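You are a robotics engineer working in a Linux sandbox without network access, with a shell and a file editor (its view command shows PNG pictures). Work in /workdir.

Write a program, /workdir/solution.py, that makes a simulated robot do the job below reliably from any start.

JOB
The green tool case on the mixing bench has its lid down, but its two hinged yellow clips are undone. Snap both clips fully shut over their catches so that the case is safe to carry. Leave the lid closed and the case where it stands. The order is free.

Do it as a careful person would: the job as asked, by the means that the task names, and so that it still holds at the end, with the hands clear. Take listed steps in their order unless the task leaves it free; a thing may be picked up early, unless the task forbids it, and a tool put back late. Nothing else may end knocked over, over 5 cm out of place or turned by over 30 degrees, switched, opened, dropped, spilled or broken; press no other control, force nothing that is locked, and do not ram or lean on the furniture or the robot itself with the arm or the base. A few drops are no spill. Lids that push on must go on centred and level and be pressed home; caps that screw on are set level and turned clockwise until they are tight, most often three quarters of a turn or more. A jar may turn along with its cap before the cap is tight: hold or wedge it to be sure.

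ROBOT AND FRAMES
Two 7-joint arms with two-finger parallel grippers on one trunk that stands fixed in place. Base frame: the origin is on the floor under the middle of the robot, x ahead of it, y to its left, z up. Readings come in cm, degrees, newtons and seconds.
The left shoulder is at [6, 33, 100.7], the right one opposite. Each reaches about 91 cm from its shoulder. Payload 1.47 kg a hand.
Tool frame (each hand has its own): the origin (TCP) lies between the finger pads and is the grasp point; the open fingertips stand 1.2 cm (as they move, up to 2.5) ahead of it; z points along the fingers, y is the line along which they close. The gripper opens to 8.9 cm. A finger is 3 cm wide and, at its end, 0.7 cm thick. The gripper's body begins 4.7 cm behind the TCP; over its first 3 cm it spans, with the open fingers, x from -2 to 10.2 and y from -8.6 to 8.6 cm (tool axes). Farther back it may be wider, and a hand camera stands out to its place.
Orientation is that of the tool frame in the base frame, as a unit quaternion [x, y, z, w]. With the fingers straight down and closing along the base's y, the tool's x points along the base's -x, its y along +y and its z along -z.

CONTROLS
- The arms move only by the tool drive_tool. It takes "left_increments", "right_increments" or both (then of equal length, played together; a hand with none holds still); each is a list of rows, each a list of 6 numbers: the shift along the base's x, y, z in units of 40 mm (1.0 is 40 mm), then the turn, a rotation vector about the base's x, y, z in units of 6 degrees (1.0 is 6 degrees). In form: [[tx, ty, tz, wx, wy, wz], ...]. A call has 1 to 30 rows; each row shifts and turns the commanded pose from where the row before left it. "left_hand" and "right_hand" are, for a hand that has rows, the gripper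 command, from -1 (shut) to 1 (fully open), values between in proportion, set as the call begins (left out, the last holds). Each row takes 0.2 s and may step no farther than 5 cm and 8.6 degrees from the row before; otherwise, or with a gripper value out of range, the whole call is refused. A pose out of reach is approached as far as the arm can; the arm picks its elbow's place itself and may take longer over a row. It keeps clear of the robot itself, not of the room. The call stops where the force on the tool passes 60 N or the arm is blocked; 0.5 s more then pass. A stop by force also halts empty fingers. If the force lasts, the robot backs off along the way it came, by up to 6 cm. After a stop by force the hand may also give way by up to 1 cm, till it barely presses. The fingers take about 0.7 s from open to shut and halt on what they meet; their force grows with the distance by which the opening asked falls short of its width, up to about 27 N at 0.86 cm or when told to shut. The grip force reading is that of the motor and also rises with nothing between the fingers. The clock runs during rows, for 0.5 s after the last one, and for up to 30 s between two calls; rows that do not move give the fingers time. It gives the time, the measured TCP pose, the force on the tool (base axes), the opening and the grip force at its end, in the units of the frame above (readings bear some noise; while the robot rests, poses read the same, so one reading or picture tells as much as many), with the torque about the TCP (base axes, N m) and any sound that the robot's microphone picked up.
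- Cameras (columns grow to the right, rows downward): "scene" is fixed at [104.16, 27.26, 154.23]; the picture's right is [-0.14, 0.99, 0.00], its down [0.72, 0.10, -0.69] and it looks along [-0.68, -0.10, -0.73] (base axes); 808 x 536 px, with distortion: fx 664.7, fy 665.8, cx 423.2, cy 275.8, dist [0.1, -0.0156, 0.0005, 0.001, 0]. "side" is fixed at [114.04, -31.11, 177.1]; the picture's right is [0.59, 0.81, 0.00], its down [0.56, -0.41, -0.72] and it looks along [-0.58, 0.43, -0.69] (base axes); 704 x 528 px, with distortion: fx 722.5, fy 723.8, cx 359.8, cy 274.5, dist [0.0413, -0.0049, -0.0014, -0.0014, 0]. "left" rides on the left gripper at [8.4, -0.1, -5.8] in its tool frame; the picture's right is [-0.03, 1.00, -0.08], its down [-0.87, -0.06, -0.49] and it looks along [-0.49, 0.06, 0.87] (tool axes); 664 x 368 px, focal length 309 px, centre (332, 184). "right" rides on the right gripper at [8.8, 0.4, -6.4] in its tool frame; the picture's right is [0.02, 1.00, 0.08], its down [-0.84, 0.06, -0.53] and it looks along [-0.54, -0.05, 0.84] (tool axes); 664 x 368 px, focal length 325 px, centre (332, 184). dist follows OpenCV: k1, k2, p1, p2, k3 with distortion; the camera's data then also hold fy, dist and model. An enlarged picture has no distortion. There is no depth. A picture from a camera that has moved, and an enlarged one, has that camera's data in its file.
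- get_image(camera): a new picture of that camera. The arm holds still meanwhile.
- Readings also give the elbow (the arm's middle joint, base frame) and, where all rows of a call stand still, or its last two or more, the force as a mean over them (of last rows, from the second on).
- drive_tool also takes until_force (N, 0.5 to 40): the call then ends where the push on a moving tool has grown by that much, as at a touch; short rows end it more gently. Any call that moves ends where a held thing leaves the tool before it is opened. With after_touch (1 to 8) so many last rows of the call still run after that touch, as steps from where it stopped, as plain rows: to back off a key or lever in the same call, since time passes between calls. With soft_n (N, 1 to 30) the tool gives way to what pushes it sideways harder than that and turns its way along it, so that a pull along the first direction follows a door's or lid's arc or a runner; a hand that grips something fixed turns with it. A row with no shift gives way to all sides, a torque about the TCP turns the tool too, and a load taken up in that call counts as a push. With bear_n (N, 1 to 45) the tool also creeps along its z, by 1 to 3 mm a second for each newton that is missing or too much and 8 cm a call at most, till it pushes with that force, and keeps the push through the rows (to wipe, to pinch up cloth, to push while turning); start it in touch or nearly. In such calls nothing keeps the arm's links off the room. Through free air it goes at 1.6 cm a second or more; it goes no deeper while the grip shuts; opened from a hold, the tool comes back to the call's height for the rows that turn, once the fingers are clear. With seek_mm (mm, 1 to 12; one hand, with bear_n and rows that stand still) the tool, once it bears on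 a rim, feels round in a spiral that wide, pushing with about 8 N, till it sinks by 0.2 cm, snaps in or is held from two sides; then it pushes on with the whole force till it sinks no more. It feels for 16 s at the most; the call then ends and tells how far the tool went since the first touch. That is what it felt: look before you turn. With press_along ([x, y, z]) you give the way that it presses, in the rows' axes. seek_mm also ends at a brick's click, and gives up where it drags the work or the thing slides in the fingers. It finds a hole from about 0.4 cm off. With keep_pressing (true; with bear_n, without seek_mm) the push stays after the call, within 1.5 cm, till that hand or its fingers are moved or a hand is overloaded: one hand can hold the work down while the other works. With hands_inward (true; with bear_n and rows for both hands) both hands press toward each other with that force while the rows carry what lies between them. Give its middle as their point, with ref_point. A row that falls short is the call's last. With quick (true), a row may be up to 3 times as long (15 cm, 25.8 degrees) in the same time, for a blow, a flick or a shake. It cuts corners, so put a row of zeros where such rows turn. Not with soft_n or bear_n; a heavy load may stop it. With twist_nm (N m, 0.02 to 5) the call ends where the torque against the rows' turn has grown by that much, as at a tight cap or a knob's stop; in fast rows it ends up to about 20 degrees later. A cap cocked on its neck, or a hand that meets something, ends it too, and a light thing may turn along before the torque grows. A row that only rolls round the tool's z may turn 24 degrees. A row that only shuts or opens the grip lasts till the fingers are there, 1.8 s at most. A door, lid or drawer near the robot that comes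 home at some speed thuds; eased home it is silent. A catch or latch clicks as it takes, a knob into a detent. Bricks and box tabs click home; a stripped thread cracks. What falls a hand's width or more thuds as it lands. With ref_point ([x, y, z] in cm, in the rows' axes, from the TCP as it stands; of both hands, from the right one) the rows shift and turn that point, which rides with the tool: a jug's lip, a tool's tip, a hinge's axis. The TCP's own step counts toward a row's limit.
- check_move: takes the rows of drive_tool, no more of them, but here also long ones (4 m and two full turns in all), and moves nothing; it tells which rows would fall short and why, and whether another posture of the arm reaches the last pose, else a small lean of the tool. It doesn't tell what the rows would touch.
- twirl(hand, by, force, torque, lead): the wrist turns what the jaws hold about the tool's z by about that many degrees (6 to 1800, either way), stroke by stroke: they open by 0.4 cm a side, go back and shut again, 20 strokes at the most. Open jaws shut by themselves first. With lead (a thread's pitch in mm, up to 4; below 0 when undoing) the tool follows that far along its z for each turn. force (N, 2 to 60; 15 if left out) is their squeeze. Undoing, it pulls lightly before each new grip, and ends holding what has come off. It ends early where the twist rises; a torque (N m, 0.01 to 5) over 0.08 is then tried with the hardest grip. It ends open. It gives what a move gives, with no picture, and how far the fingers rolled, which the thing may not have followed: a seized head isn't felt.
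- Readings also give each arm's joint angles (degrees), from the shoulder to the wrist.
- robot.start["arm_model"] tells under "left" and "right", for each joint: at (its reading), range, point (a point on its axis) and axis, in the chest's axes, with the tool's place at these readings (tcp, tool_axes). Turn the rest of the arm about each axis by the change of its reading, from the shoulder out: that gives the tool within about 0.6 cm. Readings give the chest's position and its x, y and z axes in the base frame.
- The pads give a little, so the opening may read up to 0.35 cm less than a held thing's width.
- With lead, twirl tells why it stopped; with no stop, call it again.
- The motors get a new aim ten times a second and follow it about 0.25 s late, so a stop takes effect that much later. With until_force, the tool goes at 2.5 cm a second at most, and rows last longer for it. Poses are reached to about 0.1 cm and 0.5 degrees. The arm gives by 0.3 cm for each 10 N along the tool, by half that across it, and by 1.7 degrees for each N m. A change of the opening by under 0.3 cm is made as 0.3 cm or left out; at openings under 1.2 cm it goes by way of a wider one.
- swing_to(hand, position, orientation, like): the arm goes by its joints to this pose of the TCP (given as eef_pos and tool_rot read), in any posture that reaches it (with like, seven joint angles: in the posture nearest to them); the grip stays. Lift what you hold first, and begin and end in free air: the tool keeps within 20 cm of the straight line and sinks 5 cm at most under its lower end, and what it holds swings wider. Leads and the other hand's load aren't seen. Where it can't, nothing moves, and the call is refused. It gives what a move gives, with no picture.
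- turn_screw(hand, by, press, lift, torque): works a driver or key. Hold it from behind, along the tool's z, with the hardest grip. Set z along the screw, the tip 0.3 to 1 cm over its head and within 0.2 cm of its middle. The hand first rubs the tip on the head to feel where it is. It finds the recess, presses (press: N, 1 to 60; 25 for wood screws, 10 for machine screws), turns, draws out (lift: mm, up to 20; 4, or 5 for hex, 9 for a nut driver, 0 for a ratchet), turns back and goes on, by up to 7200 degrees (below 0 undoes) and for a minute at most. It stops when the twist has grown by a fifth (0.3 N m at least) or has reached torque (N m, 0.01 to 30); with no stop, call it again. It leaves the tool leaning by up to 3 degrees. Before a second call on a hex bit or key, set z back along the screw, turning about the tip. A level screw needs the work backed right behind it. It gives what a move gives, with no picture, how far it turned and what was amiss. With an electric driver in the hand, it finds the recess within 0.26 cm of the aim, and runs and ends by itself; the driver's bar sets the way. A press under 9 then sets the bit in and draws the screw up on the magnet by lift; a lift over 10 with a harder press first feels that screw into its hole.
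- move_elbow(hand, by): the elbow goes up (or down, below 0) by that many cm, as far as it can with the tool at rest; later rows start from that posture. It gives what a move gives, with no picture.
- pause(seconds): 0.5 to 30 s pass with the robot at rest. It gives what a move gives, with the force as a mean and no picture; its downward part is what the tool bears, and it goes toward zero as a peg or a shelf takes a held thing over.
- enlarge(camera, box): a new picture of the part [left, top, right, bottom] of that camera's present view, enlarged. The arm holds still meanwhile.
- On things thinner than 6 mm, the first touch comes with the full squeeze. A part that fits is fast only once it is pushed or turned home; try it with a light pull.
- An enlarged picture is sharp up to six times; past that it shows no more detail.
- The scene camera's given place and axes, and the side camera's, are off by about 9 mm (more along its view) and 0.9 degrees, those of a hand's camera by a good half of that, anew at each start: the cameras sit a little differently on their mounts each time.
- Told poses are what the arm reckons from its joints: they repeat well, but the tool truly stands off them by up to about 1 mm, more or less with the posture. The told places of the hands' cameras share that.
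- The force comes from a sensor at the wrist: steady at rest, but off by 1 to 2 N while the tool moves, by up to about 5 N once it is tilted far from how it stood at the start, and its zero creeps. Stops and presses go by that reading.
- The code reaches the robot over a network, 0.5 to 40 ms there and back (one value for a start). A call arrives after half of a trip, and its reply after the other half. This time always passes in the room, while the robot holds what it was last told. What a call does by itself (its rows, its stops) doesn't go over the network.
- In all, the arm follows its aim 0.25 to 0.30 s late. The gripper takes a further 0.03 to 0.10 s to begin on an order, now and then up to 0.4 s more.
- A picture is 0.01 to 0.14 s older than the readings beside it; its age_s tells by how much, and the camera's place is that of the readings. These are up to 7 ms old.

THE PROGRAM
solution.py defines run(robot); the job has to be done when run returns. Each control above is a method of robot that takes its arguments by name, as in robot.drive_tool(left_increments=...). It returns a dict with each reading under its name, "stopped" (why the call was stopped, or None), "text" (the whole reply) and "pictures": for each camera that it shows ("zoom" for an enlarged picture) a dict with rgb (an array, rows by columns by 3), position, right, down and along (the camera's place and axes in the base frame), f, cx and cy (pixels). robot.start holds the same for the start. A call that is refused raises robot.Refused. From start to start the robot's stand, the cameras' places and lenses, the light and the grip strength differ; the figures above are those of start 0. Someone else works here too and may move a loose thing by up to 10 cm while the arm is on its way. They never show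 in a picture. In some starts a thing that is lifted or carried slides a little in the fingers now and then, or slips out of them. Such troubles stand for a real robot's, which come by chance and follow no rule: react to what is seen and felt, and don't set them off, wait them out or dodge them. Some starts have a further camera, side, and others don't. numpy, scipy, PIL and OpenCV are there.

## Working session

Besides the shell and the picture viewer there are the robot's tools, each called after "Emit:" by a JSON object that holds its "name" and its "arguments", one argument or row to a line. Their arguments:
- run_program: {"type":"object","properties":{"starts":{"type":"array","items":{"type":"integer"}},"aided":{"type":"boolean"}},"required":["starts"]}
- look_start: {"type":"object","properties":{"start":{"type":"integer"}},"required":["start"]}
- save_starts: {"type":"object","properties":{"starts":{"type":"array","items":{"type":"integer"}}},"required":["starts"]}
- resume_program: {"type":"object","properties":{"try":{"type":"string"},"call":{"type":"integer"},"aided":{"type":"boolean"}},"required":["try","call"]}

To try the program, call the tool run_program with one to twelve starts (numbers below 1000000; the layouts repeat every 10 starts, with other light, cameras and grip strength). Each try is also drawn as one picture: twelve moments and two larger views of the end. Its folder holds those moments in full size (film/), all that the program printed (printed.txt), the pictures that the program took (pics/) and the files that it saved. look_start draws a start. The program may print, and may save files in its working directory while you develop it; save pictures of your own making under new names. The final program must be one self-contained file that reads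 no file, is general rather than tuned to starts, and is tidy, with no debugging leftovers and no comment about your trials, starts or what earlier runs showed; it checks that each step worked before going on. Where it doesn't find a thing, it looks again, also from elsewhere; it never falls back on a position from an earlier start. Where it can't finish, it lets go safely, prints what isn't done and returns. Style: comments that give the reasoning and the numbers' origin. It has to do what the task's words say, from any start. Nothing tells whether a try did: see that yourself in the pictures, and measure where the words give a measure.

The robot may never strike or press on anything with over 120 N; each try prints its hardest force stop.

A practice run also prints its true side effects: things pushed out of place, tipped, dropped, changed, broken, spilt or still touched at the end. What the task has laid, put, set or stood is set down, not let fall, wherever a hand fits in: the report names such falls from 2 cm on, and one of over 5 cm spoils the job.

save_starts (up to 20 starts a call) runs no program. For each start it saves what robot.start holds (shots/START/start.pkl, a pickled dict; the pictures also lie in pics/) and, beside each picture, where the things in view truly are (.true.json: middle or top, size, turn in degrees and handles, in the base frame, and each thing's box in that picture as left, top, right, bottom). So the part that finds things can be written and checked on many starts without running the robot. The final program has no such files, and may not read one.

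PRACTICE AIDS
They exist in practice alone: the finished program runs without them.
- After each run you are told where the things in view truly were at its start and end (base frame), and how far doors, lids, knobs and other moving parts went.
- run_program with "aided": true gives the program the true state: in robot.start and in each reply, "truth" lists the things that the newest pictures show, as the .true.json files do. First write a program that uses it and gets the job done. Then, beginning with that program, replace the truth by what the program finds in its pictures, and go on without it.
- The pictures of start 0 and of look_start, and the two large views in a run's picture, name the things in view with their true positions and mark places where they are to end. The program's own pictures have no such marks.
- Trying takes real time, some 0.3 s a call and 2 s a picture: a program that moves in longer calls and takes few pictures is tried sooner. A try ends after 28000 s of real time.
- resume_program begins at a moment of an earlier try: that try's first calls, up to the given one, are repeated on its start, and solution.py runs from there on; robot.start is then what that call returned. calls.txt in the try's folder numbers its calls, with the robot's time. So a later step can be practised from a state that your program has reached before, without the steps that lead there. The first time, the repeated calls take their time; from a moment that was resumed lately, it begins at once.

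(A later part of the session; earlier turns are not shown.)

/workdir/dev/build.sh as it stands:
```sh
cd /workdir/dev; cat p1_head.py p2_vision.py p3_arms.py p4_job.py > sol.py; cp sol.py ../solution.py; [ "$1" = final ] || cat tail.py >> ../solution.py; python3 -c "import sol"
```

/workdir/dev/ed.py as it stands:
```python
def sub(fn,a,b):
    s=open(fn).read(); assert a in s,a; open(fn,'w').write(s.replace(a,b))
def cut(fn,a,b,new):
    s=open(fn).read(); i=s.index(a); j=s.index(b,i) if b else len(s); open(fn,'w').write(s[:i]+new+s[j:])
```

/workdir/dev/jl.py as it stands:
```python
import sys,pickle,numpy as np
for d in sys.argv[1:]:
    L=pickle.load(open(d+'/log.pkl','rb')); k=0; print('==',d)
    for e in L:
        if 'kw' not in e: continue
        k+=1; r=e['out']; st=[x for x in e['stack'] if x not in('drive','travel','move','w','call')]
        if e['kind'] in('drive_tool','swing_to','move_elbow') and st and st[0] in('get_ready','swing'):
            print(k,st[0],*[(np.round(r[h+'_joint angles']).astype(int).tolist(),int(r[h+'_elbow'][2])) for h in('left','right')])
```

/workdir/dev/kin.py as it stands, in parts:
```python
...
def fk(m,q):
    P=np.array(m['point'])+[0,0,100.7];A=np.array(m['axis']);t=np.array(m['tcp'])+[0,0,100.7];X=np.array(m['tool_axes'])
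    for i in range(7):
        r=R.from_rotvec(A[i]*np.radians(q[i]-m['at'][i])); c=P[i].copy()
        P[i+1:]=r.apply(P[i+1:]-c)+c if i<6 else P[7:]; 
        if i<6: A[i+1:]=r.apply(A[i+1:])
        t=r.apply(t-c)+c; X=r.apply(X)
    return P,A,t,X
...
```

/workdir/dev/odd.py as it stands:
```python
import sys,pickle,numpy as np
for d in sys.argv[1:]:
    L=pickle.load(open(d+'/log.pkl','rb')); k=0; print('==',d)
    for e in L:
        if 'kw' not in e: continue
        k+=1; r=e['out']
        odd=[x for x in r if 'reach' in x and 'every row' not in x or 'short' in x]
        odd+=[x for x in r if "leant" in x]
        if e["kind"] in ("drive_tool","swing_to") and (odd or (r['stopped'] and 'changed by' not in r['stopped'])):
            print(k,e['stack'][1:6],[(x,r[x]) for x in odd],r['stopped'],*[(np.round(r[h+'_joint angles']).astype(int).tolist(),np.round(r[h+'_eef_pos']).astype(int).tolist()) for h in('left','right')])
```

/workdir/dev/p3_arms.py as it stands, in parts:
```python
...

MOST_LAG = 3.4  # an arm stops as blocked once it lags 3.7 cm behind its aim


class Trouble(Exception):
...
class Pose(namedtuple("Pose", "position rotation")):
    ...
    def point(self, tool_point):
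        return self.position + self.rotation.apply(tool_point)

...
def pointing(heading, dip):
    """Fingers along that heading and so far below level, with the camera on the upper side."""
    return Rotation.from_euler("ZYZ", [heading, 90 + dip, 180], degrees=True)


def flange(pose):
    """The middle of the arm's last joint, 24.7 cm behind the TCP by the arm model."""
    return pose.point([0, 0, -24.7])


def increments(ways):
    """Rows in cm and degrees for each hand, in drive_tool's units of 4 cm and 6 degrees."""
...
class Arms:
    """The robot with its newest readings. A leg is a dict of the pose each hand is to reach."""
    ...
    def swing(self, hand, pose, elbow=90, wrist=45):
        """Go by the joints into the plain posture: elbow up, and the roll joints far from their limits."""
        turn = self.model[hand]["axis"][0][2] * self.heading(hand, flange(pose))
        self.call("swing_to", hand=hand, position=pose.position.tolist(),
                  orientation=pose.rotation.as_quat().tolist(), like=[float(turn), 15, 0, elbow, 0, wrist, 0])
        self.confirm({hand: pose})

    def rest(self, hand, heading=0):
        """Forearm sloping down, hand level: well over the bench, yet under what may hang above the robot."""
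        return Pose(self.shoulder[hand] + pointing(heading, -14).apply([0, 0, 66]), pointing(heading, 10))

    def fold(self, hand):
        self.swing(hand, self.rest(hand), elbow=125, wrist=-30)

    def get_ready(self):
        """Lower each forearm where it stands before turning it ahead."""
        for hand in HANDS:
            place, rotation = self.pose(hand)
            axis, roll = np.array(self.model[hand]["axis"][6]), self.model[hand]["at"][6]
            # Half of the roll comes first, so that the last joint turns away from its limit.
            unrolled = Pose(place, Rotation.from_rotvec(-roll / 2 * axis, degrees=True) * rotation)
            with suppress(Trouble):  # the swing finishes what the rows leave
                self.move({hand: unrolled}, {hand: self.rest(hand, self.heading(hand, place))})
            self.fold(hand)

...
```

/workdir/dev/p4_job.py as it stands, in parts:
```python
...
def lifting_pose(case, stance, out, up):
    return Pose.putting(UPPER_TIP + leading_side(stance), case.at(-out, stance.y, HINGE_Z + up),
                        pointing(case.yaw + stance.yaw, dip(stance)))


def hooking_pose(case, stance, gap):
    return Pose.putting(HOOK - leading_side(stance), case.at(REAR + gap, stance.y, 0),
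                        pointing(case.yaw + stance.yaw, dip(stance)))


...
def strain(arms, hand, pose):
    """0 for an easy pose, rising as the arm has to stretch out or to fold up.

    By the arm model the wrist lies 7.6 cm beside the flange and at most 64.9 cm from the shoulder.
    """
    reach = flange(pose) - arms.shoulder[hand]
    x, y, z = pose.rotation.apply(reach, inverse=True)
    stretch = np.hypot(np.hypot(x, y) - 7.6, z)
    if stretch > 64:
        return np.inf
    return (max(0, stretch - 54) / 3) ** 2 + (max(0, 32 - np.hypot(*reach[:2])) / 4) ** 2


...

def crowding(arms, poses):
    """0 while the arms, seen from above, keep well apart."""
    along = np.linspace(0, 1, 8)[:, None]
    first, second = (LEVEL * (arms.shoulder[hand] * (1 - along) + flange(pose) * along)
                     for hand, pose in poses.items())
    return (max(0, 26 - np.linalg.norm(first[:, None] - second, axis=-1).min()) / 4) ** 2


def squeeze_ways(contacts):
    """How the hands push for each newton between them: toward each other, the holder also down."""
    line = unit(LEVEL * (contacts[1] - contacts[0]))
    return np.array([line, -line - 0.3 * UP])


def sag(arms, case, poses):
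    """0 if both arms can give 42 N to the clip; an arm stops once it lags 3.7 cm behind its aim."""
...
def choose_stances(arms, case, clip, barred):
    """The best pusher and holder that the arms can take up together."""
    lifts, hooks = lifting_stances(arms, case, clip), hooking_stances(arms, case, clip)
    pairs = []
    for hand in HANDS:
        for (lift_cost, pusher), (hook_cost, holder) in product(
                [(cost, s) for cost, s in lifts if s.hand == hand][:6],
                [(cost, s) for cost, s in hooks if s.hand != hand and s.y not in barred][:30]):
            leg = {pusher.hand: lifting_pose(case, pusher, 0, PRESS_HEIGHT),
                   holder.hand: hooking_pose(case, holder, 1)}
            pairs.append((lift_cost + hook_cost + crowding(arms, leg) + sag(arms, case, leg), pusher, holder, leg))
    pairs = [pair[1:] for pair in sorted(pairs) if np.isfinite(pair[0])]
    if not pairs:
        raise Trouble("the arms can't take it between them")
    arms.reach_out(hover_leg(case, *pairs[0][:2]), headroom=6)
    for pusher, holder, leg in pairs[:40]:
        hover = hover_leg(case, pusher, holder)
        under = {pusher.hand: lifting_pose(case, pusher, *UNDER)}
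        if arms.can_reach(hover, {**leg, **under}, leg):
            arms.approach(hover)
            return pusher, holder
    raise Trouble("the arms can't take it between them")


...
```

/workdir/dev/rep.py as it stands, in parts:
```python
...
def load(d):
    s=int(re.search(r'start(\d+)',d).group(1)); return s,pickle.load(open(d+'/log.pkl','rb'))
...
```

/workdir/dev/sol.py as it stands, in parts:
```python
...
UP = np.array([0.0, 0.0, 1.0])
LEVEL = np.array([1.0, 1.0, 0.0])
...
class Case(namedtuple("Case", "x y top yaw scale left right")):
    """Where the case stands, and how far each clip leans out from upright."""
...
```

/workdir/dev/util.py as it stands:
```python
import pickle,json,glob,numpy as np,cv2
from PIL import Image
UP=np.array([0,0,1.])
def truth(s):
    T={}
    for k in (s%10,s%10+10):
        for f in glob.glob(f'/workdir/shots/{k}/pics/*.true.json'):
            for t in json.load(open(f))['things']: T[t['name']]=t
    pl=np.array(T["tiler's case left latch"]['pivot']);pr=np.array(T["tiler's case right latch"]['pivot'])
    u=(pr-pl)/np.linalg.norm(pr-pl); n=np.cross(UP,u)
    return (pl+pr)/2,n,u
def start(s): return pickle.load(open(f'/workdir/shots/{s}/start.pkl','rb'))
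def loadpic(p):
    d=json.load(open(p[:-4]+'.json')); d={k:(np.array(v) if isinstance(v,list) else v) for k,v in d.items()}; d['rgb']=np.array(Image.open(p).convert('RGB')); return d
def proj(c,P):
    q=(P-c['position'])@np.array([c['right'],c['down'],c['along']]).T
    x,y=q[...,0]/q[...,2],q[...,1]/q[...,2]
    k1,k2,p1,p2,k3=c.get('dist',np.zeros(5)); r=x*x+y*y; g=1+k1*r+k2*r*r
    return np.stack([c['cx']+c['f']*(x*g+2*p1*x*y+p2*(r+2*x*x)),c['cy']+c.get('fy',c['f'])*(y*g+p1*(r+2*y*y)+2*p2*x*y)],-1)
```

Emit:
{"name": "run_program", "arguments": {
  "starts": [2,0,5,4,6],
  "aided": true
}}

```text
start 2: the program crashed; ended at 148 s after 65 calls; force stops 0; side effects: none; picture: runs/020_start2/film.png
truly, at the start (base frame, cm): tiler's case left latch middle [32.5, -43.2, 90.2], turned to 80.0 degrees (shut 0.0, open 80.0); tiler's case right latch middle [18.4, -58.0, 90.2], turned to 80.0 degrees (shut 0.0, open 80.0); tiler's case lid middle [35.7, -60.3, 94.6], turned to -0.0 degrees (shut 0.0, open 105.0); tiler's case middle [35.9, -60.5, 88.5], turned -134.0 degrees; mixing scale tare button middle [48.1, -36.0, 87.0], slid to -0.0 (shut 0.0, open 0.2); mixing scale middle [57.6, -32.2, 86.0], turned -100.0 degrees; primer pot middle [58.9, -70.1, 90.1], turned -50.0 degrees; paint pot middle [46.6, -78.3, 90.6], turned -46.0 degrees
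truly, at the end (base frame, cm): tiler's case left latch middle [33.6, -44.3, 91.7], turned to 6.7 degrees (shut 0.0, open 80.0); tiler's case right latch middle [18.4, -58.0, 90.2], turned to 80.0 degrees (shut 0.0, open 80.0); mixing scale middle [57.6, -32.2, 86.0], turned -100.0 degrees; paddle mixer head middle [104.0, -33.5, 123.2], turned to 60.0 degrees (shut 0.0, open 60.0); plaster pot middle [74.6, -54.6, 89.6], turned -64.0 degrees; mixing scale tare button middle [48.1, -36.0, 87.0], slid to -0.0 (shut 0.0, open 0.2); paddle mixer plug middle [100.3, -54.7, 105.1], turned -142.0 degrees; paddle mixer cord middle [99.9, -47.5, 90.6]
truly, parts that move: tiler's case left latch turns from 0 (shut) to 80 (open) degrees: 80 at the start, 6.4 to 80 on the way, 6.7 at the end; tiler's case right latch turns from 0 (shut) to 80 (open) degrees: 80 at the start, 80 to 80 on the way, 80 at the end; tiler's case lid turns from 0 (shut) to 105 (open) degrees: -0 at the start, -0 to -0 on the way, -0 at the end; mixing scale tare button slides from 0 (shut) to 2 (open) mm: -0 at the start, -0 to -0 on the way, -0 at the end; paddle mixer head turns from 0 (shut) to 60 (open) degrees: 60 at the start, 60 to 60 on the way, 60 at the end
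The left clip: a hand met something on its way.
Traceback (most recent call last):
  File "solution.py", line 853, in run
    try: _run(_Proxy(robot))
         ~~~~^^^^^^^^^^^^^^^
  File "solution.py", line 820, in run
    shut[clip] = job.shut(clip)
                 ~~~~~~~~^^^^^^
  File "solution.py", line 803, in shut
    method(clip)
    ~~~~~~^^^^^^
  File "solution.py", line 754, in shut_by_squeezing
    squeeze(press)
    ~~~~~~~^^^^^^^
  File "solution.py", line 687, in squeeze
    press.steer(min(load + 5, MOST_PUSH) * ways - press.pushes(), drift)
                              ^^^^^^^^^
NameError: name 'MOST_PUSH' is not defined

start 0: the program ran to its end; ended at 22 s after 6 calls; force stops 0; side effects: none; picture: runs/020_start0/film.png
truly, at the start (base frame, cm): tiler's case left latch middle [55.6, 23.4, 91.1], turned to 80.0 degrees (shut 0.0, open 80.0); tiler's case right latch middle [75.3, 18.0, 91.1], turned to 80.0 degrees (shut 0.0, open 80.0); mixing scale tare button middle [41.3, 54.1, 87.9], slid to -0.0 (shut 0.0, open 0.2); tiler's case lid middle [69.2, 34.4, 95.5], turned to -0.0 degrees (shut 0.0, open 105.0); mixing scale middle [40.0, 64.2, 86.9], turned -25.0 degrees; tiler's case middle [69.3, 34.6, 89.4], turned -15.0 degrees
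truly, at the end (base frame, cm): tiler's case left latch middle [55.6, 23.4, 91.1], turned to 80.0 degrees (shut 0.0, open 80.0); tiler's case right latch middle [75.3, 18.0, 91.1], turned to 80.0 degrees (shut 0.0, open 80.0); tiler's case lid middle [69.2, 34.4, 95.5], turned to -0.0 degrees (shut 0.0, open 105.0); tiler's case middle [69.3, 34.6, 89.4], turned -15.0 degrees; paint pot middle [87.0, 53.5, 91.5], turned 30.0 degrees; primer pot middle [72.7, 61.2, 91.0], turned 14.0 degrees; orange sponge middle [98.0, 40.6, 88.0]
truly, parts that move: tiler's case left latch turns from 0 (shut) to 80 (open) degrees: 80 at the start, 80 to 80 on the way, 80 at the end; tiler's case right latch turns from 0 (shut) to 80 (open) degrees: 80 at the start, 80 to 80 on the way, 80 at the end; mixing scale tare button slides from 0 (shut) to 2 (open) mm: -0 at the start, -0 to -0 on the way, -0 at the end; tiler's case lid turns from 0 (shut) to 105 (open) degrees: -0 at the start, -0 to -0 on the way, -0 at the end
Stopping: the right hand fell short.
NOT DONE: the left clip isn't shut.
NOT DONE: the right clip isn't shut.

start 5: the program crashed; ended at 105 s after 44 calls; force stops 0; side effects: none; picture: runs/020_start5/film.png
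truly, at the start (base frame, cm): tiler's case left latch middle [62.8, 9.7, 90.6], turned to 80.0 degrees (shut 0.0, open 80.0); tiler's case right latch middle [74.8, -6.8, 90.6], turned to 80.0 degrees (shut 0.0, open 80.0); mixing scale tare button middle [42.2, 34.8, 87.4], slid to -0.0 (shut 0.0, open 0.2); mixing scale middle [52.0, 37.8, 86.4], turned -105.0 degrees; plaster pot middle [74.5, 47.6, 90.0], turned 74.0 degrees; tiler's case lid middle [80.2, 9.8, 94.9], turned to -0.0 degrees (shut 0.0, open 105.0); tiler's case middle [80.4, 9.9, 88.9], turned -54.0 degrees
truly, at the end (base frame, cm): tiler's case left latch middle [64.1, 10.6, 92.0], turned to 6.7 degrees (shut 0.0, open 80.0); tiler's case right latch middle [74.8, -6.8, 90.6], turned to 80.0 degrees (shut 0.0, open 80.0); plaster pot middle [74.5, 47.6, 90.0], turned 74.0 degrees; tiler's case lid middle [80.2, 9.8, 94.9], turned to -0.0 degrees (shut 0.0, open 105.0); primer pot middle [88.5, 41.0, 90.5], turned 14.0 degrees; mixing scale middle [52.0, 37.8, 86.4], turned -105.0 degrees; tiler's case middle [80.4, 9.9, 88.9], turned -54.0 degrees; mixing scale tare button middle [42.2, 34.8, 87.4], slid to -0.0 (shut 0.0, open 0.2); paint pot middle [100.1, 27.0, 91.0], turned 58.0 degrees; paddle mixer plug middle [73.0, 73.3, 105.5], turned -49.0 degrees
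truly, parts that move: tiler's case left latch turns from 0 (shut) to 80 (open) degrees: 80 at the start, 6.6 to 80 on the way, 6.7 at the end; tiler's case right latch turns from 0 (shut) to 80 (open) degrees: 80 at the start, 80 to 80 on the way, 80 at the end; mixing scale tare button slides from 0 (shut) to 2 (open) mm: -0 at the start, -0 to -0 on the way, -0 at the end; tiler's case lid turns from 0 (shut) to 105 (open) degrees: -0 at the start, -0 to -0 on the way, -0 at the end
Traceback (most recent call last):
  File "solution.py", line 853, in run
    try: _run(_Proxy(robot))
         ~~~~^^^^^^^^^^^^^^^
  File "solution.py", line 820, in run
    shut[clip] = job.shut(clip)
                 ~~~~~~~~^^^^^^
  File "solution.py", line 803, in shut
    method(clip)
    ~~~~~~^^^^^^
  File "solution.py", line 754, in shut_by_squeezing
    squeeze(press)
    ~~~~~~~^^^^^^^
  File "solution.py", line 687, in squeeze
    press.steer(min(load + 5, MOST_PUSH) * ways - press.pushes(), drift)
                              ^^^^^^^^^
NameError: name 'MOST_PUSH' is not defined

start 4: the program crashed; ended at 100 s after 42 calls; force stops 0; side effects: none; picture: runs/020_start4/film.png
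truly, at the start (base frame, cm): tiler's case left latch middle [51.3, 4.8, 91.7], turned to 80.0 degrees (shut 0.0, open 80.0); tiler's case right latch middle [58.1, -14.5, 91.7], turned to 80.0 degrees (shut 0.0, open 80.0); mixing scale tare button middle [45.8, 32.6, 88.5], slid to -0.0 (shut 0.0, open 0.2); mixing scale middle [53.5, 39.4, 87.5], turned -81.0 degrees; tiler's case lid middle [68.0, -0.2, 96.1], turned to -0.0 degrees (shut 0.0, open 105.0); tiler's case middle [68.2, -0.1, 90.0], turned -71.0 degrees
truly, at the end (base frame, cm): tiler's case left latch middle [52.7, 5.3, 93.2], turned to 6.7 degrees (shut 0.0, open 80.0); tiler's case right latch middle [58.1, -14.5, 91.7], turned to 80.0 degrees (shut 0.0, open 80.0); mixing scale middle [53.5, 39.4, 87.5], turned -81.0 degrees; primer pot middle [86.3, 17.7, 91.6], turned -51.0 degrees; plaster pot middle [93.5, 33.8, 91.1], turned 38.0 degrees; mixing scale tare button middle [45.8, 32.6, 88.5], slid to -0.0 (shut 0.0, open 0.2); tiler's case lid middle [68.0, -0.2, 96.1], turned to -0.0 degrees (shut 0.0, open 105.0); orange sponge middle [97.5, -19.9, 88.6]; tiler's case middle [68.2, -0.1, 90.0], turned -71.0 degrees; kettle lid middle [94.6, -63.9, 98.1], turned to -0.0 degrees (shut 0.0, open 82.0); paint pot middle [96.9, -8.7, 92.1], turned 45.0 degrees
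truly, parts that move: tiler's case left latch turns from 0 (shut) to 80 (open) degrees: 80 at the start, 6.5 to 80 on the way, 6.7 at the end; tiler's case right latch turns from 0 (shut) to 80 (open) degrees: 80 at the start, 80 to 80 on the way, 80 at the end; mixing scale tare button slides from 0 (shut) to 2 (open) mm: -0 at the start, -0 to -0 on the way, -0 at the end; tiler's case lid turns from 0 (shut) to 105 (open) degrees: -0 at the start, -0 to -0 on the way, -0 at the end; kettle lid turns from 0 (shut) to 82 (open) degrees: -0 at the start, -0 to -0 on the way, -0 at the end
Traceback (most recent call last):
  File "solution.py", line 853, in run
    try: _run(_Proxy(robot))
         ~~~~^^^^^^^^^^^^^^^
  File "solution.py", line 820, in run
    shut[clip] = job.shut(clip)
                 ~~~~~~~~^^^^^^
  File "solution.py", line 803, in shut
    method(clip)
    ~~~~~~^^^^^^
  File "solution.py", line 754, in shut_by_squeezing
    squeeze(press)
    ~~~~~~~^^^^^^^
  File "solution.py", line 687, in squeeze
    press.steer(min(load + 5, MOST_PUSH) * ways - press.pushes(), drift)
                              ^^^^^^^^^
NameError: name 'MOST_PUSH' is not defined

start 6: the program crashed; ended at 112 s after 48 calls; force stops 0; side effects: none; picture: runs/020_start6/film.png
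truly, at the start (base frame, cm): tiler's case left latch middle [55.3, -7.1, 90.8], turned to 80.0 degrees (shut 0.0, open 80.0); tiler's case right latch middle [57.4, -27.4, 90.8], turned to 80.0 degrees (shut 0.0, open 80.0); tiler's case lid middle [70.4, -15.8, 95.1], turned to -0.0 degrees (shut 0.0, open 105.0); tiler's case middle [70.6, -15.8, 89.0], turned -84.0 degrees
truly, at the end (base frame, cm): tiler's case left latch middle [56.8, -6.9, 92.2], turned to 6.7 degrees (shut 0.0, open 80.0); tiler's case right latch middle [57.4, -27.4, 90.8], turned to 80.0 degrees (shut 0.0, open 80.0); tiler's case lid middle [70.4, -15.8, 95.1], turned to -0.0 degrees (shut 0.0, open 105.0); mixing scale tare button middle [57.2, 25.0, 87.5], slid to -0.0 (shut 0.0, open 0.2); mixing scale middle [66.1, 19.8, 86.5], turned -153.0 degrees; tiler's case middle [70.6, -15.8, 89.0], turned -84.0 degrees; orange sponge middle [91.9, -38.2, 87.7]; paint pot middle [93.8, -20.2, 91.2], turned -36.0 degrees; primer pot middle [92.3, -6.0, 90.7], turned -42.0 degrees
truly, parts that move: tiler's case left latch turns from 0 (shut) to 80 (open) degrees: 80 at the start, 6.5 to 80 on the way, 6.7 at the end; tiler's case right latch turns from 0 (shut) to 80 (open) degrees: 80 at the start, 80 to 80 on the way, 80 at the end; tiler's case lid turns from 0 (shut) to 105 (open) degrees: -0 at the start, -0 to -0 on the way, -0 at the end; mixing scale tare button slides from 0 (shut) to 2 (open) mm: -0 at the start, -0 to -0 on the way, -0 at the end
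The left clip: the robot refused a call (it found no way there; nothing moved).
Traceback (most recent call last):
  File "solution.py", line 853, in run
    try: _run(_Proxy(robot))
         ~~~~^^^^^^^^^^^^^^^
  File "solution.py", line 820, in run
    shut[clip] = job.shut(clip)
                 ~~~~~~~~^^^^^^
  File "solution.py", line 803, in shut
    method(clip)
    ~~~~~~^^^^^^
  File "solution.py", line 754, in shut_by_squeezing
    squeeze(press)
    ~~~~~~~^^^^^^^
  File "solution.py", line 687, in squeeze
    press.steer(min(load + 5, MOST_PUSH) * ways - press.pushes(), drift)
                              ^^^^^^^^^
NameError: name 'MOST_PUSH' is not defined
```

```bash
cd /workdir/dev; python3 odd.py ../runs/020_start* | cut -c1-330; python3 rep.py fit,plan ../runs/020_start* | cut -c1-100
```

```text
== ../runs/020_start0
6 ['swing', 'fold', 'get_ready'] [('the right forearm leant on something, up to 22 N', '')] stopped (right hand): the arm was blocked (forearm on something outside); the commanded pose is now the measured one ([-13, 4, 14, 126, 2, -30, -2], [70, 33, 117]) ([115, -33, -75, 118, -99, 15, 70], [56, 1, 116])
== ../runs/020_start2
27 ['drive', 'nudge', 'close_in', 'shut_by_squeezing', 'shut'] [] stopped in row 3 (left hand): the arm was blocked (hand on something outside); the commanded pose is now the measured one ([60, 45, 21, 91, 36, -16, -46], [31, -41, 92]) ([-34, 0, 1, 129, 12, 23, -19], [52, -63, 97])
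29 ['drive', 'travel', 'let_go', 'shut_by_squeezing', 'shut'] [] stopped in row 5 (left hand): the arm was blocked (arm near the other arm); the commanded pose is now the measured one ([58, 42, 24, 96, 35, -19, -46], [29, -39, 92]) ([-34, -2, 0, 125, 10, 28, -18], [53, -63, 100])
30 ['drive', 'travel', 'move', 'let_go', 'shut_by_squeezing'] [] stopped in row 1 (left hand): the arm was blocked (arm near the other arm); the commanded pose is now the measured one ([58, 42, 24, 96, 35, -19, -46], [30, -39, 92]) ([-34, -2, 0, 125, 10, 28, -18], [53, -63, 100])
== ../runs/020_start4
== ../runs/020_start5
== ../runs/020_start6
== ../runs/020_start0
== ../runs/020_start2
6 fit -0.41 -0.50 0.34 yaw 0.7 sc 1.000 ang 70 60 [80.0, 80.0]
8 fit 0.25 0.14 -0.06 yaw 0.4 sc 1.000 ang 82 76 [80.0, 80.0]
13 fit 0.21 0.15 0.05 yaw 0.4 sc 1.002 ang 82 87 [80.0, 80.0]
17 plan [('left', 10.2, -30, 35), ('right', 10, 20, 62)]
19 fit 0.07 0.04 0.05 yaw -0.4 sc 0.993 ang 80 81 [80.0, 80.0]
38 plan [('left', 10.2, -30, 35), ('right', 10, 20, 62)]
40 fit 0.21 -0.00 0.05 yaw 0.1 sc 0.987 ang 40 85 [34.3, 80.0]
== ../runs/020_start4
6 fit -0.18 -1.22 -0.51 yaw -1.0 sc 1.000 ang 100 84 [80.0, 80.0]
8 fit 0.32 -0.17 -0.15 yaw 1.0 sc 1.000 ang 77 81 [80.0, 80.0]
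13 fit 0.30 -0.15 -0.07 yaw 0.9 sc 0.998 ang 78 85 [80.0, 80.0]
17 plan [('right', 10.2, 0, 42), ('left', 10, -20, 54)]
19 fit 0.49 -0.01 -0.07 yaw 0.8 sc 0.993 ang 83 81 [80.0, 80.0]
== ../runs/020_start5
6 fit 0.36 -0.27 -0.14 yaw -0.4 sc 1.000 ang 80 71 [80.0, 80.0]
8 fit -0.08 0.00 0.51 yaw -0.7 sc 1.000 ang 87 81 [80.0, 80.0]
13 fit -0.08 -0.26 -0.17 yaw -0.7 sc 1.019 ang 86 80 [80.0, 80.0]
17 plan [('right', 10.2, 0, 50), ('left', 10, -20, 45)]
19 fit 0.18 -0.09 -0.17 yaw -0.1 sc 0.995 ang 100 91 [80.0, 80.0]
== ../runs/020_start6
6 fit -0.61 0.35 0.38 yaw 0.2 sc 1.000 ang 86 86 [80.0, 80.0]
8 fit 0.08 -0.14 -0.48 yaw 0.2 sc 1.000 ang 82 88 [80.0, 80.0]
13 fit 0.03 -0.19 -0.02 yaw 0.3 sc 0.986 ang 79 73 [80.0, 80.0]
18 plan [('left', 10.2, -15, 42), ('right', 6, 40, 45)]
20 fit 0.05 -0.32 -0.02 yaw -0.0 sc 1.001 ang 100 84 [80.0, 80.0]
```

```bash
cd /workdir/dev; cat > lint.py <<'E'
import symtable,builtins,re
src=open('sol.py').read(); t=symtable.symtable(src,'s','exec'); top={s.get_name() for s in t.get_symbols() if s.is_assigned() or s.is_imported()}
def walk(t):
    for s in t.get_symbols():
        if s.is_global() and s.is_referenced() and s.get_name() not in top and not hasattr(builtins,s.get_name()): print('UNDEFINED',s.get_name())
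    for c in t.get_children(): walk(c)
walk(t)
for n in top|set(re.findall(r'def (\w+)',src)):
    if len(re.findall(r'\b%s\b'%n,src))<2 and n!='run': print('unused',n)
E
echo 'python3 lint.py' >> build.sh; python3 - <<'E'
from ed import *
sub('p3_arms.py','behind its aim\n','behind its aim\nMOST_PUSH = 50  # more than the 42 N of the stiffest catch, and short of the 60 N that stop an arm\n')
E
sh build.sh; python3 rep.py raise_clip,close_in,let_go,hook_rear_edge ../runs/020_start2 | head -12 | cut -c1-150; python3 jl.py ../runs/020_start0; ls ../runs/020_start2/film; sed -n 14,19p ../runs/020_start6/calls.txt | cut -c1-250
```

```text
== ../runs/020_start2
21 hook_rea L F 0 -1 0 @ -9.5 13.7 6.8 R F 0 -0 0 @ 28.8 10.6 4.3 | 80.0 80.0  
22 hook_rea L F 0 -1 0 @ -9.5 13.7 6.8 R F 1 -0 -0 @ 28.7 10.5 0.2 | 80.0 80.0  
23 raise_cl L F 0 -1 0 @ -6.4 9.5 -3.8 R F 1 -0 -0 @ 28.7 10.5 0.2 | 80.0 80.0  
24 raise_cl L F 0 -1 0 @ -6.2 9.7 -6.6 R F 1 -0 0 @ 28.7 10.5 0.2 | 80.0 80.0  
25 raise_cl L F 0 -1 -0 @ -3.1 9.6 -6.6 R F 1 -0 -0 @ 28.7 10.5 0.2 | 80.0 80.0  
26 raise_cl L F -0 -1 -1 @ -2.3 9.5 -2.9 R F 0 -0 -0 @ 28.7 10.5 0.2 | 36.7 80.0  
27 close_in L F 0 -1 0 @ -2.2 9.6 -2.8 R F 0 -0 -0 @ 28.6 10.5 0.2 | 34.3 80.0  : the arm was blocked (hand on som
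28 let_go L F 0 -1 0 @ -2.3 9.6 -2.8 R F 1 -0 -0 @ 28.6 10.5 0.2 | 34.3 80.0  
29 shut_by_ L F 0 -0 0 @ -4.3 9.6 -2.8 R F 0 -0 0 @ 29.0 10.5 3.5 | 34.3 80.0  : the arm was blocked (arm near th
30 let_go L F 0 -1 0 @ -4.3 9.6 -2.8 R F 0 -0 0 @ 29.0 10.5 3.4 | 34.3 80.0  : the arm was blocked (arm near th
42 hook_rea L F 0 -0 -0 @ -9.4 13.7 6.8 R F 0 -0 0 @ 28.7 10.6 4.2 | 34.3 80.0  
== ../runs/020_start0
1 get_ready ([-40, -32, 21, 118, 11, 92, 84], 128) ([148, -54, -63, 99, -49, 106, -99], 119)
2 get_ready ([-120, -20, 95, 123, -34, -35, 46], 128) ([148, -54, -63, 99, -49, 106, -99], 119)
3 swing ([-13, 4, 14, 126, 2, -30, -3], 129) ([148, -54, -63, 99, -49, 106, -99], 119)
4 get_ready ([-13, 4, 14, 126, 2, -30, -2], 129) ([141, -44, -67, 100, -40, 98, -56], 123)
5 get_ready ([-13, 4, 14, 126, 2, -30, -2], 129) ([136, -43, -81, 114, -134, 27, 96], 122)
6 swing ([-13, 4, 14, 126, 2, -30, -2], 129) ([115, -33, -75, 118, -99, 15, 70], 126)
00_0s.png
01_16s.png
02_33s.png
03_49s.png
04_60s.png
05_77s.png
06_82s.png
07_95s.png
08_108s.png
09_121s.png
10_136s.png
11_148s.png
14 51.7 s swing_to
15 53.9 s swing_to
16 57.0 s swing_to
17 57.0 s check_move
18 58.6 s drive_tool
19 58.6 s get_image
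```

View /workdir/runs/020_start2/film.png

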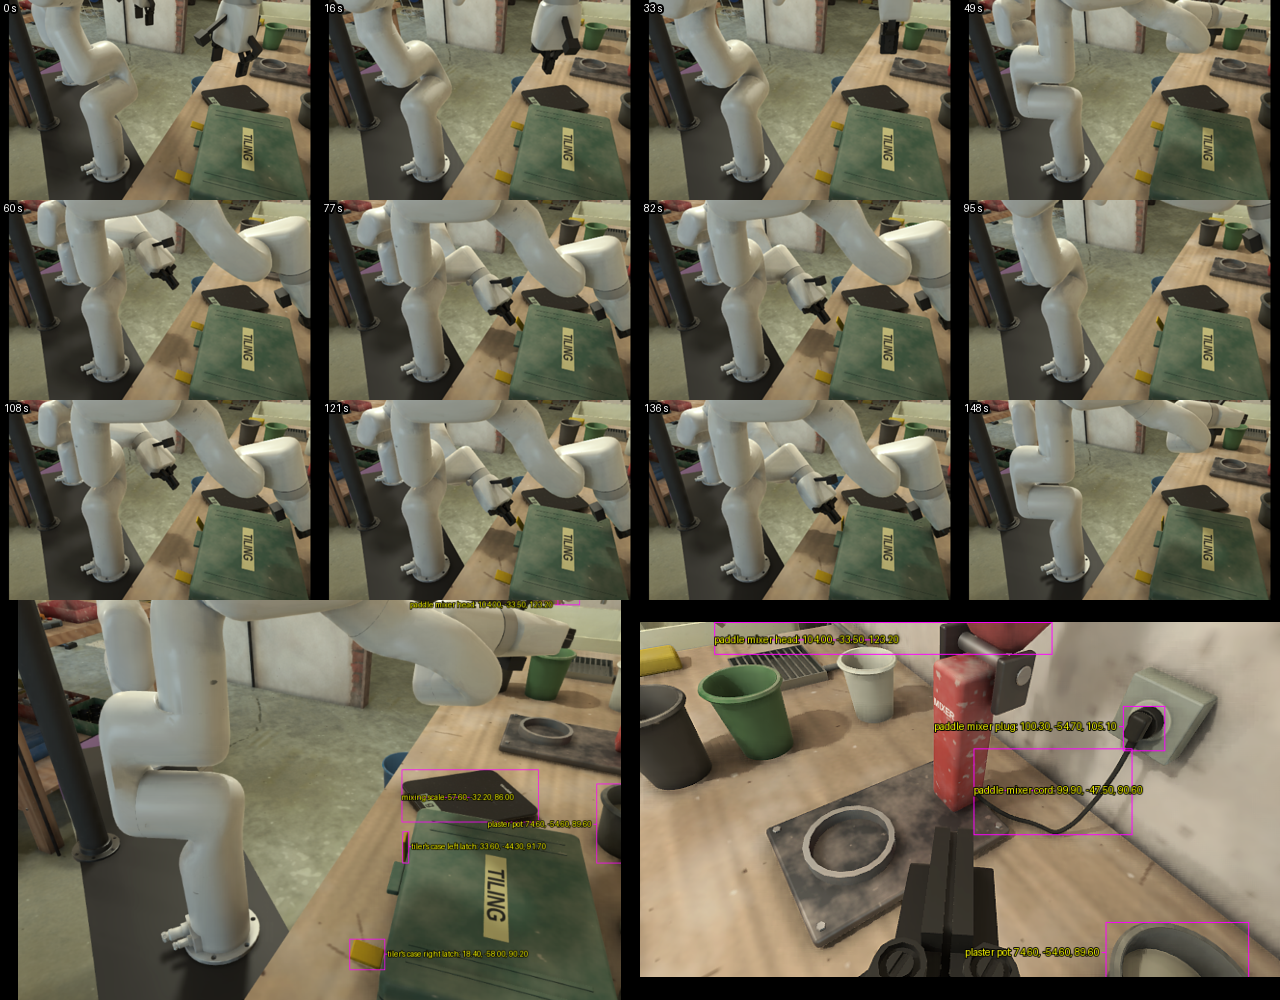

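```bash
cd /workdir/dev; python3 - <<'E'
import cv2,glob,numpy as np,pickle
from kin import fk
f=sorted(glob.glob('../runs/020_start0/film/*'))[-1]
a=cv2.imread(f); b=cv2.imread('../shots/0/pics/000_side.png'); h=420
cv2.imwrite('ov.png',np.hstack([cv2.resize(x,(x.shape[1]*h//x.shape[0],h)) for x in(a,b)]))
for p in sorted(glob.glob('../runs/*start[05]/log.pkl')):
    L=pickle.load(open(p,'rb')); m=L[0]['out']['arm_model']['right']; print(p); last=None
    for e in L:
        r=e['out']
        if isinstance(r,dict) and 'right_joint angles' in r:
            q=np.array(r['right_joint angles']); le=[k for k in r if 'leant' in k]
            if not le and last is not None and abs(q-last)[:4].max()<25: continue
            last=q; P,A,t,X=fk(m,q); d=A[4]*np.sign(A[4]@(P[4]-P[3])); k=P[4]-34.25*d
            print(q.round().astype(int),'elb',P[3].round(),'knee',k.round(),'wrist',P[4].round(),[x[-10:] for x in le])
E
```

```text
../runs/010_start0/log.pkl
[148 -54 -63  99 -49 106 -99] elb [ 27. -41. 120.] knee [ 33. -43. 125.] wrist [ 38. -11. 134.] []
[126 -44 -52  89 -38 109 -84] elb [ 20. -45. 124.] knee [ 23. -50. 129.] wrist [ 36. -22. 144.] ['up to 23 N']
[122 -47 -50  93 -39 108 -69] elb [ 20. -47. 123.] knee [ 23. -52. 129.] wrist [ 36. -24. 143.] ['up to 83 N']
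[118 -51 -48  96 -41 109 -51] elb [ 19. -49. 122.] knee [ 22. -54. 127.] wrist [ 36. -27. 143.] ['up to 55 N']
../runs/012_start0/log.pkl
[148 -54 -63  99 -49 106 -99] elb [ 27. -41. 120.] knee [ 33. -43. 125.] wrist [ 38. -11. 134.] []
[110 -63 -59 100 -55 112 -86] elb [ 19. -55. 116.] knee [ 22. -61. 120.] wrist [ 45. -39. 133.] []
[ 74 -57 -49 132 -59  70  43] elb [  3. -56. 120.] knee [  6. -60. 126.] wrist [ 33. -38. 127.] []
[161 -45 -94  95 -56  44  17] elb [ 28. -35. 121.] knee [ 33. -36. 127.] wrist [ 44.  -4. 123.] []
[ 80 -62 -50 131 -64  76  45] elb [  5. -58. 117.] knee [  9. -62. 123.] wrist [ 33. -38. 127.] []
[161 -52 -88  94 -65  50  20] elb [ 29. -35. 119.] knee [ 35. -37. 124.] wrist [ 44.  -4. 123.] []
[ 86 -69 -49 130 -69  83  48] elb [  8. -59. 115.] knee [ 12. -64. 120.] wrist [ 33. -39. 128.] []
[ 164  -59  -94   87 -104   48   58] elb [ 32. -35. 116.] knee [ 38. -37. 120.] wrist [ 50.  -6. 118.] []
[ 175  -88  -88   72 -131   50   53] elb [ 36. -30. 102.] knee [ 43. -33. 102.] wrist [ 56.  -2. 103.] []
../runs/012_start5/log.pkl
[  41  -21   -6  116   -2   84 -144] elb [  2. -37. 130.] knee [  3. -37. 138.] wrist [ 31. -17. 134.] []
[  21   -8  -19  105   -3   82 -106] elb [  7. -34. 130.] knee [  8. -35. 138.] wrist [ 42. -33. 133.] [' up to 8 N']
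[ 19 -11 -17 113   1  74 -81] elb [  6. -35. 130.] knee [  7. -35. 138.] wrist [ 41. -33. 131.] ['up to 60 N']
../runs/020_start0/log.pkl
[148 -54 -63  99 -49 106 -99] elb [ 27. -41. 120.] knee [ 33. -43. 125.] wrist [ 38. -11. 134.] []
[115 -33 -75 118 -99  15  70] elb [ 17. -44. 126.] knee [ 21. -45. 132.] wrist [ 41. -19. 123.] ['up to 22 N']
../runs/020_start5/log.pkl
[  41  -21   -6  116   -2   84 -144] elb [  2. -37. 130.] knee [  3. -37. 138.] wrist [ 31. -17. 134.] []
[ 60   9 -67 126 -15 -31  20] elb [ 13. -30. 129.] knee [ 18. -29. 135.] wrist [ 44. -36. 114.] []
[ 39   3  -2 107  -2  30   4] elb [ 11. -29. 130.] knee [ 14. -27. 137.] wrist [ 39.  -8. 125.] []
[ 60   8 -66 126 -15 -31  19] elb [ 13. -30. 129.] knee [ 18. -30. 135.] wrist [ 44. -35. 114.] []
```

View /workdir/dev/ov.png

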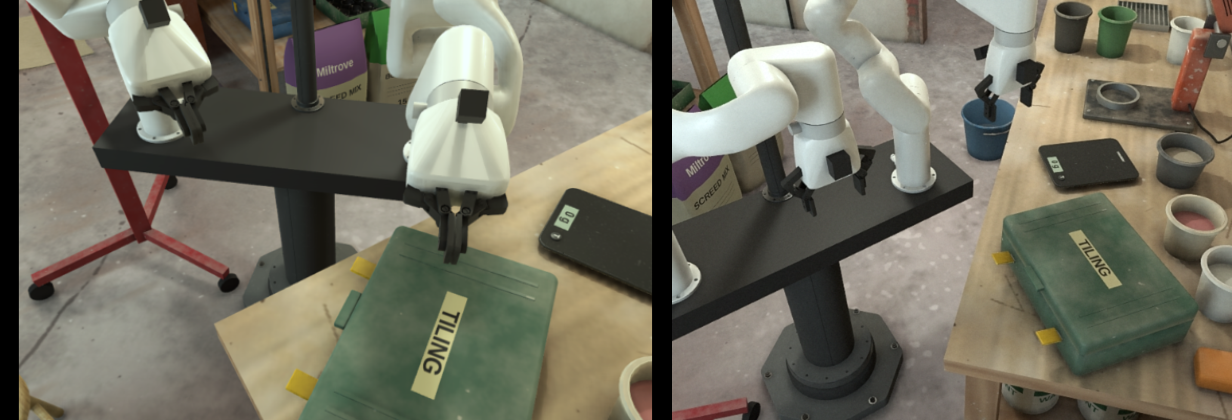

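```bash
cd /workdir/dev; python3 - <<'E'
from util import *
ps=[p for p in sorted(glob.glob('../runs/011_start0/pics/*.png')) if '/000' not in p]; print(ps); ims=[]
for p in ps[:4]:
    P=loadpic(p); im=P['rgb'][...,::-1].copy(); print(P['position'],P['along'])
    for q,c in(((21,-45,137),(255,0,255)),((6,-33,136),(0,255,255)),((44,-58,140),(0,255,0)),((4,-13,140),(0,255,0))):
        u=proj(P,np.array(q,float)); cv2.circle(im,(int(u[0]),int(u[1])),3,c,-1)
    ims.append(cv2.resize(im,(664,368)))
if len(ims)%2: ims.append(ims[0]*0)
cv2.imwrite('ov.png',np.vstack([np.hstack(ims[i:i+2]) for i in range(0,len(ims),2)]))
E
```

```text
['../runs/011_start0/pics/005_left.png', '../runs/011_start0/pics/008_left.png']
[ 54.75  19.37 141.45] [-0.3857 -0.8884 -0.249 ]
[ 39.21  11.25 157.84] [-0.2136 -0.8843 -0.4154]
```

View /workdir/dev/ov.png

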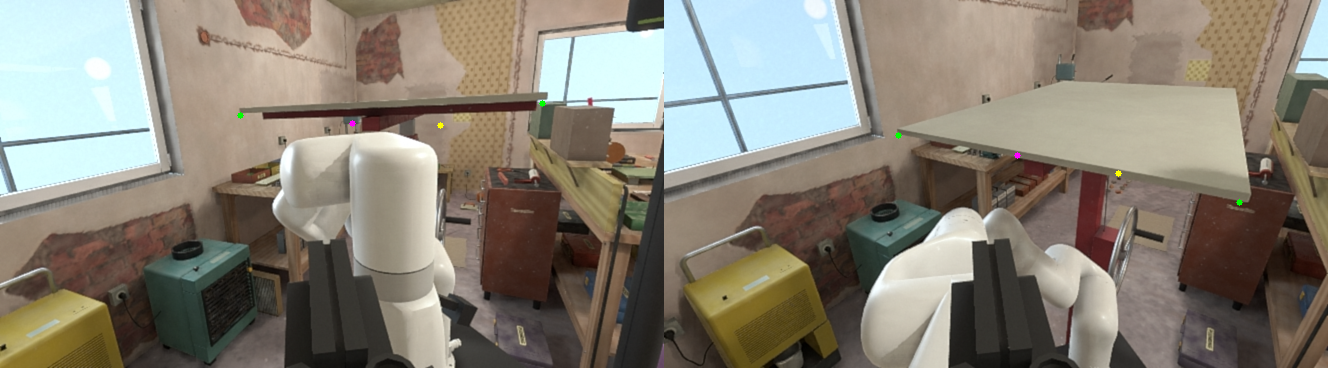

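```bash
cd /workdir/dev; python3 - <<'E'
from ed import *
cut('p3_arms.py','    def rest(self','    def get_ready','''    def rest(self, hand, heading=0):
        """Tucked in, with the hand pointing away from the shoulder and a little up.

        By the arm model that bends the elbow to 147 degrees, so the forearm is at its lowest
        where the elbow passes over the shoulder, while the wrist stays higher than the case.
        """
        rotation = pointing(heading, -22)
        return Pose(self.shoulder[hand] + rotation.apply([0, 0, 54]), rotation)

    def fold(self, hand):
        self.swing(hand, self.rest(hand), elbow=147, wrist=-80)

''')
sub('p3_arms.py','Lower each forearm where it stands before turning it ahead.','Tuck each arm in where it stands before turning it ahead: things may hang low over the robot.')
s=open('p4_job.py').read().replace('headroom=6','headroom=3'); open('p4_job.py','w').write(s)
cut('p4_job.py','def crowding','def squeeze_ways','''def crowding(arms, poses):
    """0 while the arms keep well apart as seen from above, and the holder's wrist clears the pusher."""
    along = np.linspace(0, 1, 8)[:, None]
    first, second = (LEVEL * (arms.shoulder[hand] * (1 - along) + flange(pose) * along)
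                     for hand, pose in poses.items())
    pushing, holding = poses.values()
    gaps = np.array([np.linalg.norm(first[:, None] - second, axis=-1).min(),
                     np.linalg.norm(pushing.point(CAMERA) - holding.point(WRIST))])
    return ((np.maximum(0, 26 - gaps) / 4) ** 2).sum()


''')
sub('p3_arms.py','''def flange(pose):
    """The middle of the arm's last joint, 24.7 cm behind the TCP by the arm model."""
    return pose.point([0, 0, -24.7])


''','')
sub('p3_arms.py','stop an arm\n','''stop an arm
# In the tool's frame, by the arm model: the middles of the last two joints, and the hand's camera.
FLANGE, WRIST, CAMERA = np.array([[0, 0, -24.7], [-7.6, 0, -24.7], [8.5, 0, -6]])
''')
for f in('p3_arms.py','p4_job.py'):
    s=open(f).read().replace('flange(pose)','pose.point(FLANGE)'); open(f,'w').write(s)
E
sh build.sh; cat > tplan.py <<'E'
from util import *
import sol
class R: pass
for s in range(10):
    r=R(); r.start=start(s); a=sol.Arms(r); a.reach_out=lambda *x,**k:0; a.can_reach=lambda *x:True; a.approach=lambda x:0
    o,n,u=truth(s); c=sol.Case(*(o+5.3*UP),np.degrees(np.arctan2(n[1],n[0])),1,80,80); out=[]
    for clip in sol.CLIPS:
        try:
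            p,h=sol.choose_stances(a,c,clip,set()); leg={p.hand:sol.lifting_pose(c,p,0,3.5),h.hand:sol.hooking_pose(c,h,1)}; P,H=leg.values()
            out.append('%s%s %s gap %.0f crowd %.1f sag %.1f'%(p.hand[0],p[2:],h[1:],np.linalg.norm(P.point(sol.CAMERA)-H.point(sol.WRIST)),sol.crowding(a,leg),sol.sag(a,c,leg)))
        except sol.Trouble: out.append('-')
    print(s,*out,sep=' | ')
E
python3 tplan.py; cat > knee.py <<'E'
import sys,pickle,numpy as np
from kin import fk
for d in sys.argv[1:]:
    L=pickle.load(open(d+'/log.pkl','rb')); m=L[0]['out']['arm_model']['right']; last=None; k=0
    def clear(q):
        P,A,t,X=fk(m,q); a=A[4]*np.sign(A[4]@(P[4]-P[3])); p=P[4]-np.linspace(0,34.25,15)[:,None]*a; s=p[:,:2]@[.747,.664]+5.64
        return min(np.hypot(np.maximum(s,0),141-p[:,2]).min(),np.hypot(np.maximum(abs(s+9)-2,0),138-p[:,2]).min())
    for e in L:
        r=e['out']; k+='kw' in e
        if isinstance(r,dict) and 'right_joint angles' in r:
            q=np.array(r['right_joint angles'])
            if last is not None and abs(q-last)[:4].max()>12: print(k,e['kind'][:5],q.round().astype(int),'clear %.1f'%min(clear(last+(q-last)*t) for t in np.linspace(0,1,20)))
            last=q
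E
```

```text
0 | r(-15, 50) (14, -40, 62) gap 22 crowd 0.9 sag 2.6 | r(-45, 42) (-6, -40, 45) gap 21 crowd 1.4 sag 27.4
1 | l(15, 50) (10, 40, 45) gap 18 crowd 3.6 sag 27.4 | l(0, 42) (-10, 40, 70) gap 22 crowd 1.1 sag 2.1
2 | l(-30, 35) (10, 40, 62) gap 22 crowd 1.8 sag 0.0 | -
3 | l(0, 42) (6, 40, 45) gap 22 crowd 1.4 sag 5.3 | l(-30, 42) (-14, 40, 45) gap 23 crowd 0.8 sag 0.0
4 | r(-15, 50) (10, -60, 62) gap 26 crowd 0.0 sag 2.2 | l(-30, 42) (-10, 40, 45) gap 19 crowd 6.7 sag 0.6
5 | r(-15, 50) (10, -60, 62) gap 26 crowd 0.0 sag 11.8 | r(-15, 42) (-2, -40, 45) gap 26 crowd 0.0 sag 86.6
6 | l(-15, 42) (6, 40, 45) gap 22 crowd 1.0 sag 0.8 | l(-45, 42) (-14, 40, 45) gap 24 crowd 0.3 sag 1.1
7 | r(-15, 58) (14, -40, 54) gap 21 crowd 1.3 sag 13.6 | r(-15, 50) (2, -20, 45) gap 22 crowd 1.2 sag 57.7
8 | r(-15, 50) (10, -60, 62) gap 26 crowd 0.0 sag 2.3 | l(-30, 42) (-14, 40, 45) gap 23 crowd 3.1 sag 0.0
9 | l(-15, 42) (10, 40, 62) gap 20 crowd 2.3 sag 0.0 | l(-45, 42) (-14, 20, 70) gap 23 crowd 3.8 sag 0.0
```

Emit:
{"name": "run_program", "arguments": {
  "starts": [0],
  "aided": true
}}

```text
start 0: the program ran to its end; ended at 185 s after 111 calls; force stops 0; side effects: none; picture: runs/021_start0/film.png
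truly, at the start (base frame, cm): tiler's case left latch middle [55.6, 23.4, 91.1], turned to 80.0 degrees (shut 0.0, open 80.0); tiler's case right latch middle [75.3, 18.0, 91.1], turned to 80.0 degrees (shut 0.0, open 80.0); mixing scale tare button middle [41.3, 54.1, 87.9], slid to -0.0 (shut 0.0, open 0.2); tiler's case lid middle [69.2, 34.4, 95.5], turned to -0.0 degrees (shut 0.0, open 105.0); mixing scale middle [40.0, 64.2, 86.9], turned -25.0 degrees; tiler's case middle [69.3, 34.6, 89.4], turned -15.0 degrees
truly, at the end (base frame, cm): tiler's case left latch middle [56.1, 25.1, 92.6], turned to 0.0 degrees (shut 0.0, open 80.0); tiler's case right latch middle [75.8, 19.7, 92.6], turned to 0.0 degrees (shut 0.0, open 80.0); tiler's case lid middle [69.2, 34.3, 95.5], turned to -0.0 degrees (shut 0.0, open 105.0); tiler's case middle [69.3, 34.5, 89.4], turned -15.0 degrees; paint pot middle [87.0, 53.5, 91.5], turned 30.0 degrees; primer pot middle [72.7, 61.2, 91.0], turned 14.0 degrees; orange sponge middle [98.0, 40.6, 88.0]; mixing scale tare button middle [41.3, 54.1, 87.9], slid to -0.0 (shut 0.0, open 0.2); mug middle [92.3, -13.1, 80.8], turned -42.0 degrees
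truly, parts that move: tiler's case left latch turns from 0 (shut) to 80 (open) degrees: 80 at the start, -0 to 80 on the way, 0 at the end; tiler's case right latch turns from 0 (shut) to 80 (open) degrees: 80 at the start, 0 to 80 on the way, 0 at the end; mixing scale tare button slides from 0 (shut) to 2 (open) mm: -0 at the start, -0 to -0 on the way, -0 at the end; tiler's case lid turns from 0 (shut) to 105 (open) degrees: -0 at the start, -0 to -0 on the way, -0 at the end
The left clip is shut.
The right clip is shut.
```

```bash
cd /workdir/dev; python3 odd.py ../runs/021_start* | cut -c1-330; python3 knee.py ../runs/021_start0; python3 jl.py ../runs/021_start0 | head -4
```

```text
== ../runs/021_start0
5 drive [ 82   1 -40 148   1 -81   0] clear 1.7
6 swing [ 13   1 -13 148   0 -81   0] clear 6.0
14 swing [ 27  13  20  99  11  29 -23] clear 6.0
53 drive [ 28  15  19 101  12  25 -25] clear 7.6
59 swing [ 69  32 -35  93  39   4 -20] clear 6.3
67 drive [ 44  48  -7  83  40  -9 -30] clear 16.7
102 drive [ 65  33 -29  95  41  -1 -23] clear 16.8
== ../runs/021_start0
1 get_ready ([-40, -32, 21, 118, 11, 92, 84], 128) ([148, -54, -63, 99, -49, 106, -99], 119)
2 get_ready ([-112, -57, 78, 148, 0, -81, 62], 117) ([148, -54, -63, 99, -49, 106, -99], 119)
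3 swing ([-3, 1, 3, 148, 0, -81, 0], 129) ([148, -54, -63, 99, -49, 106, -99], 119)
```

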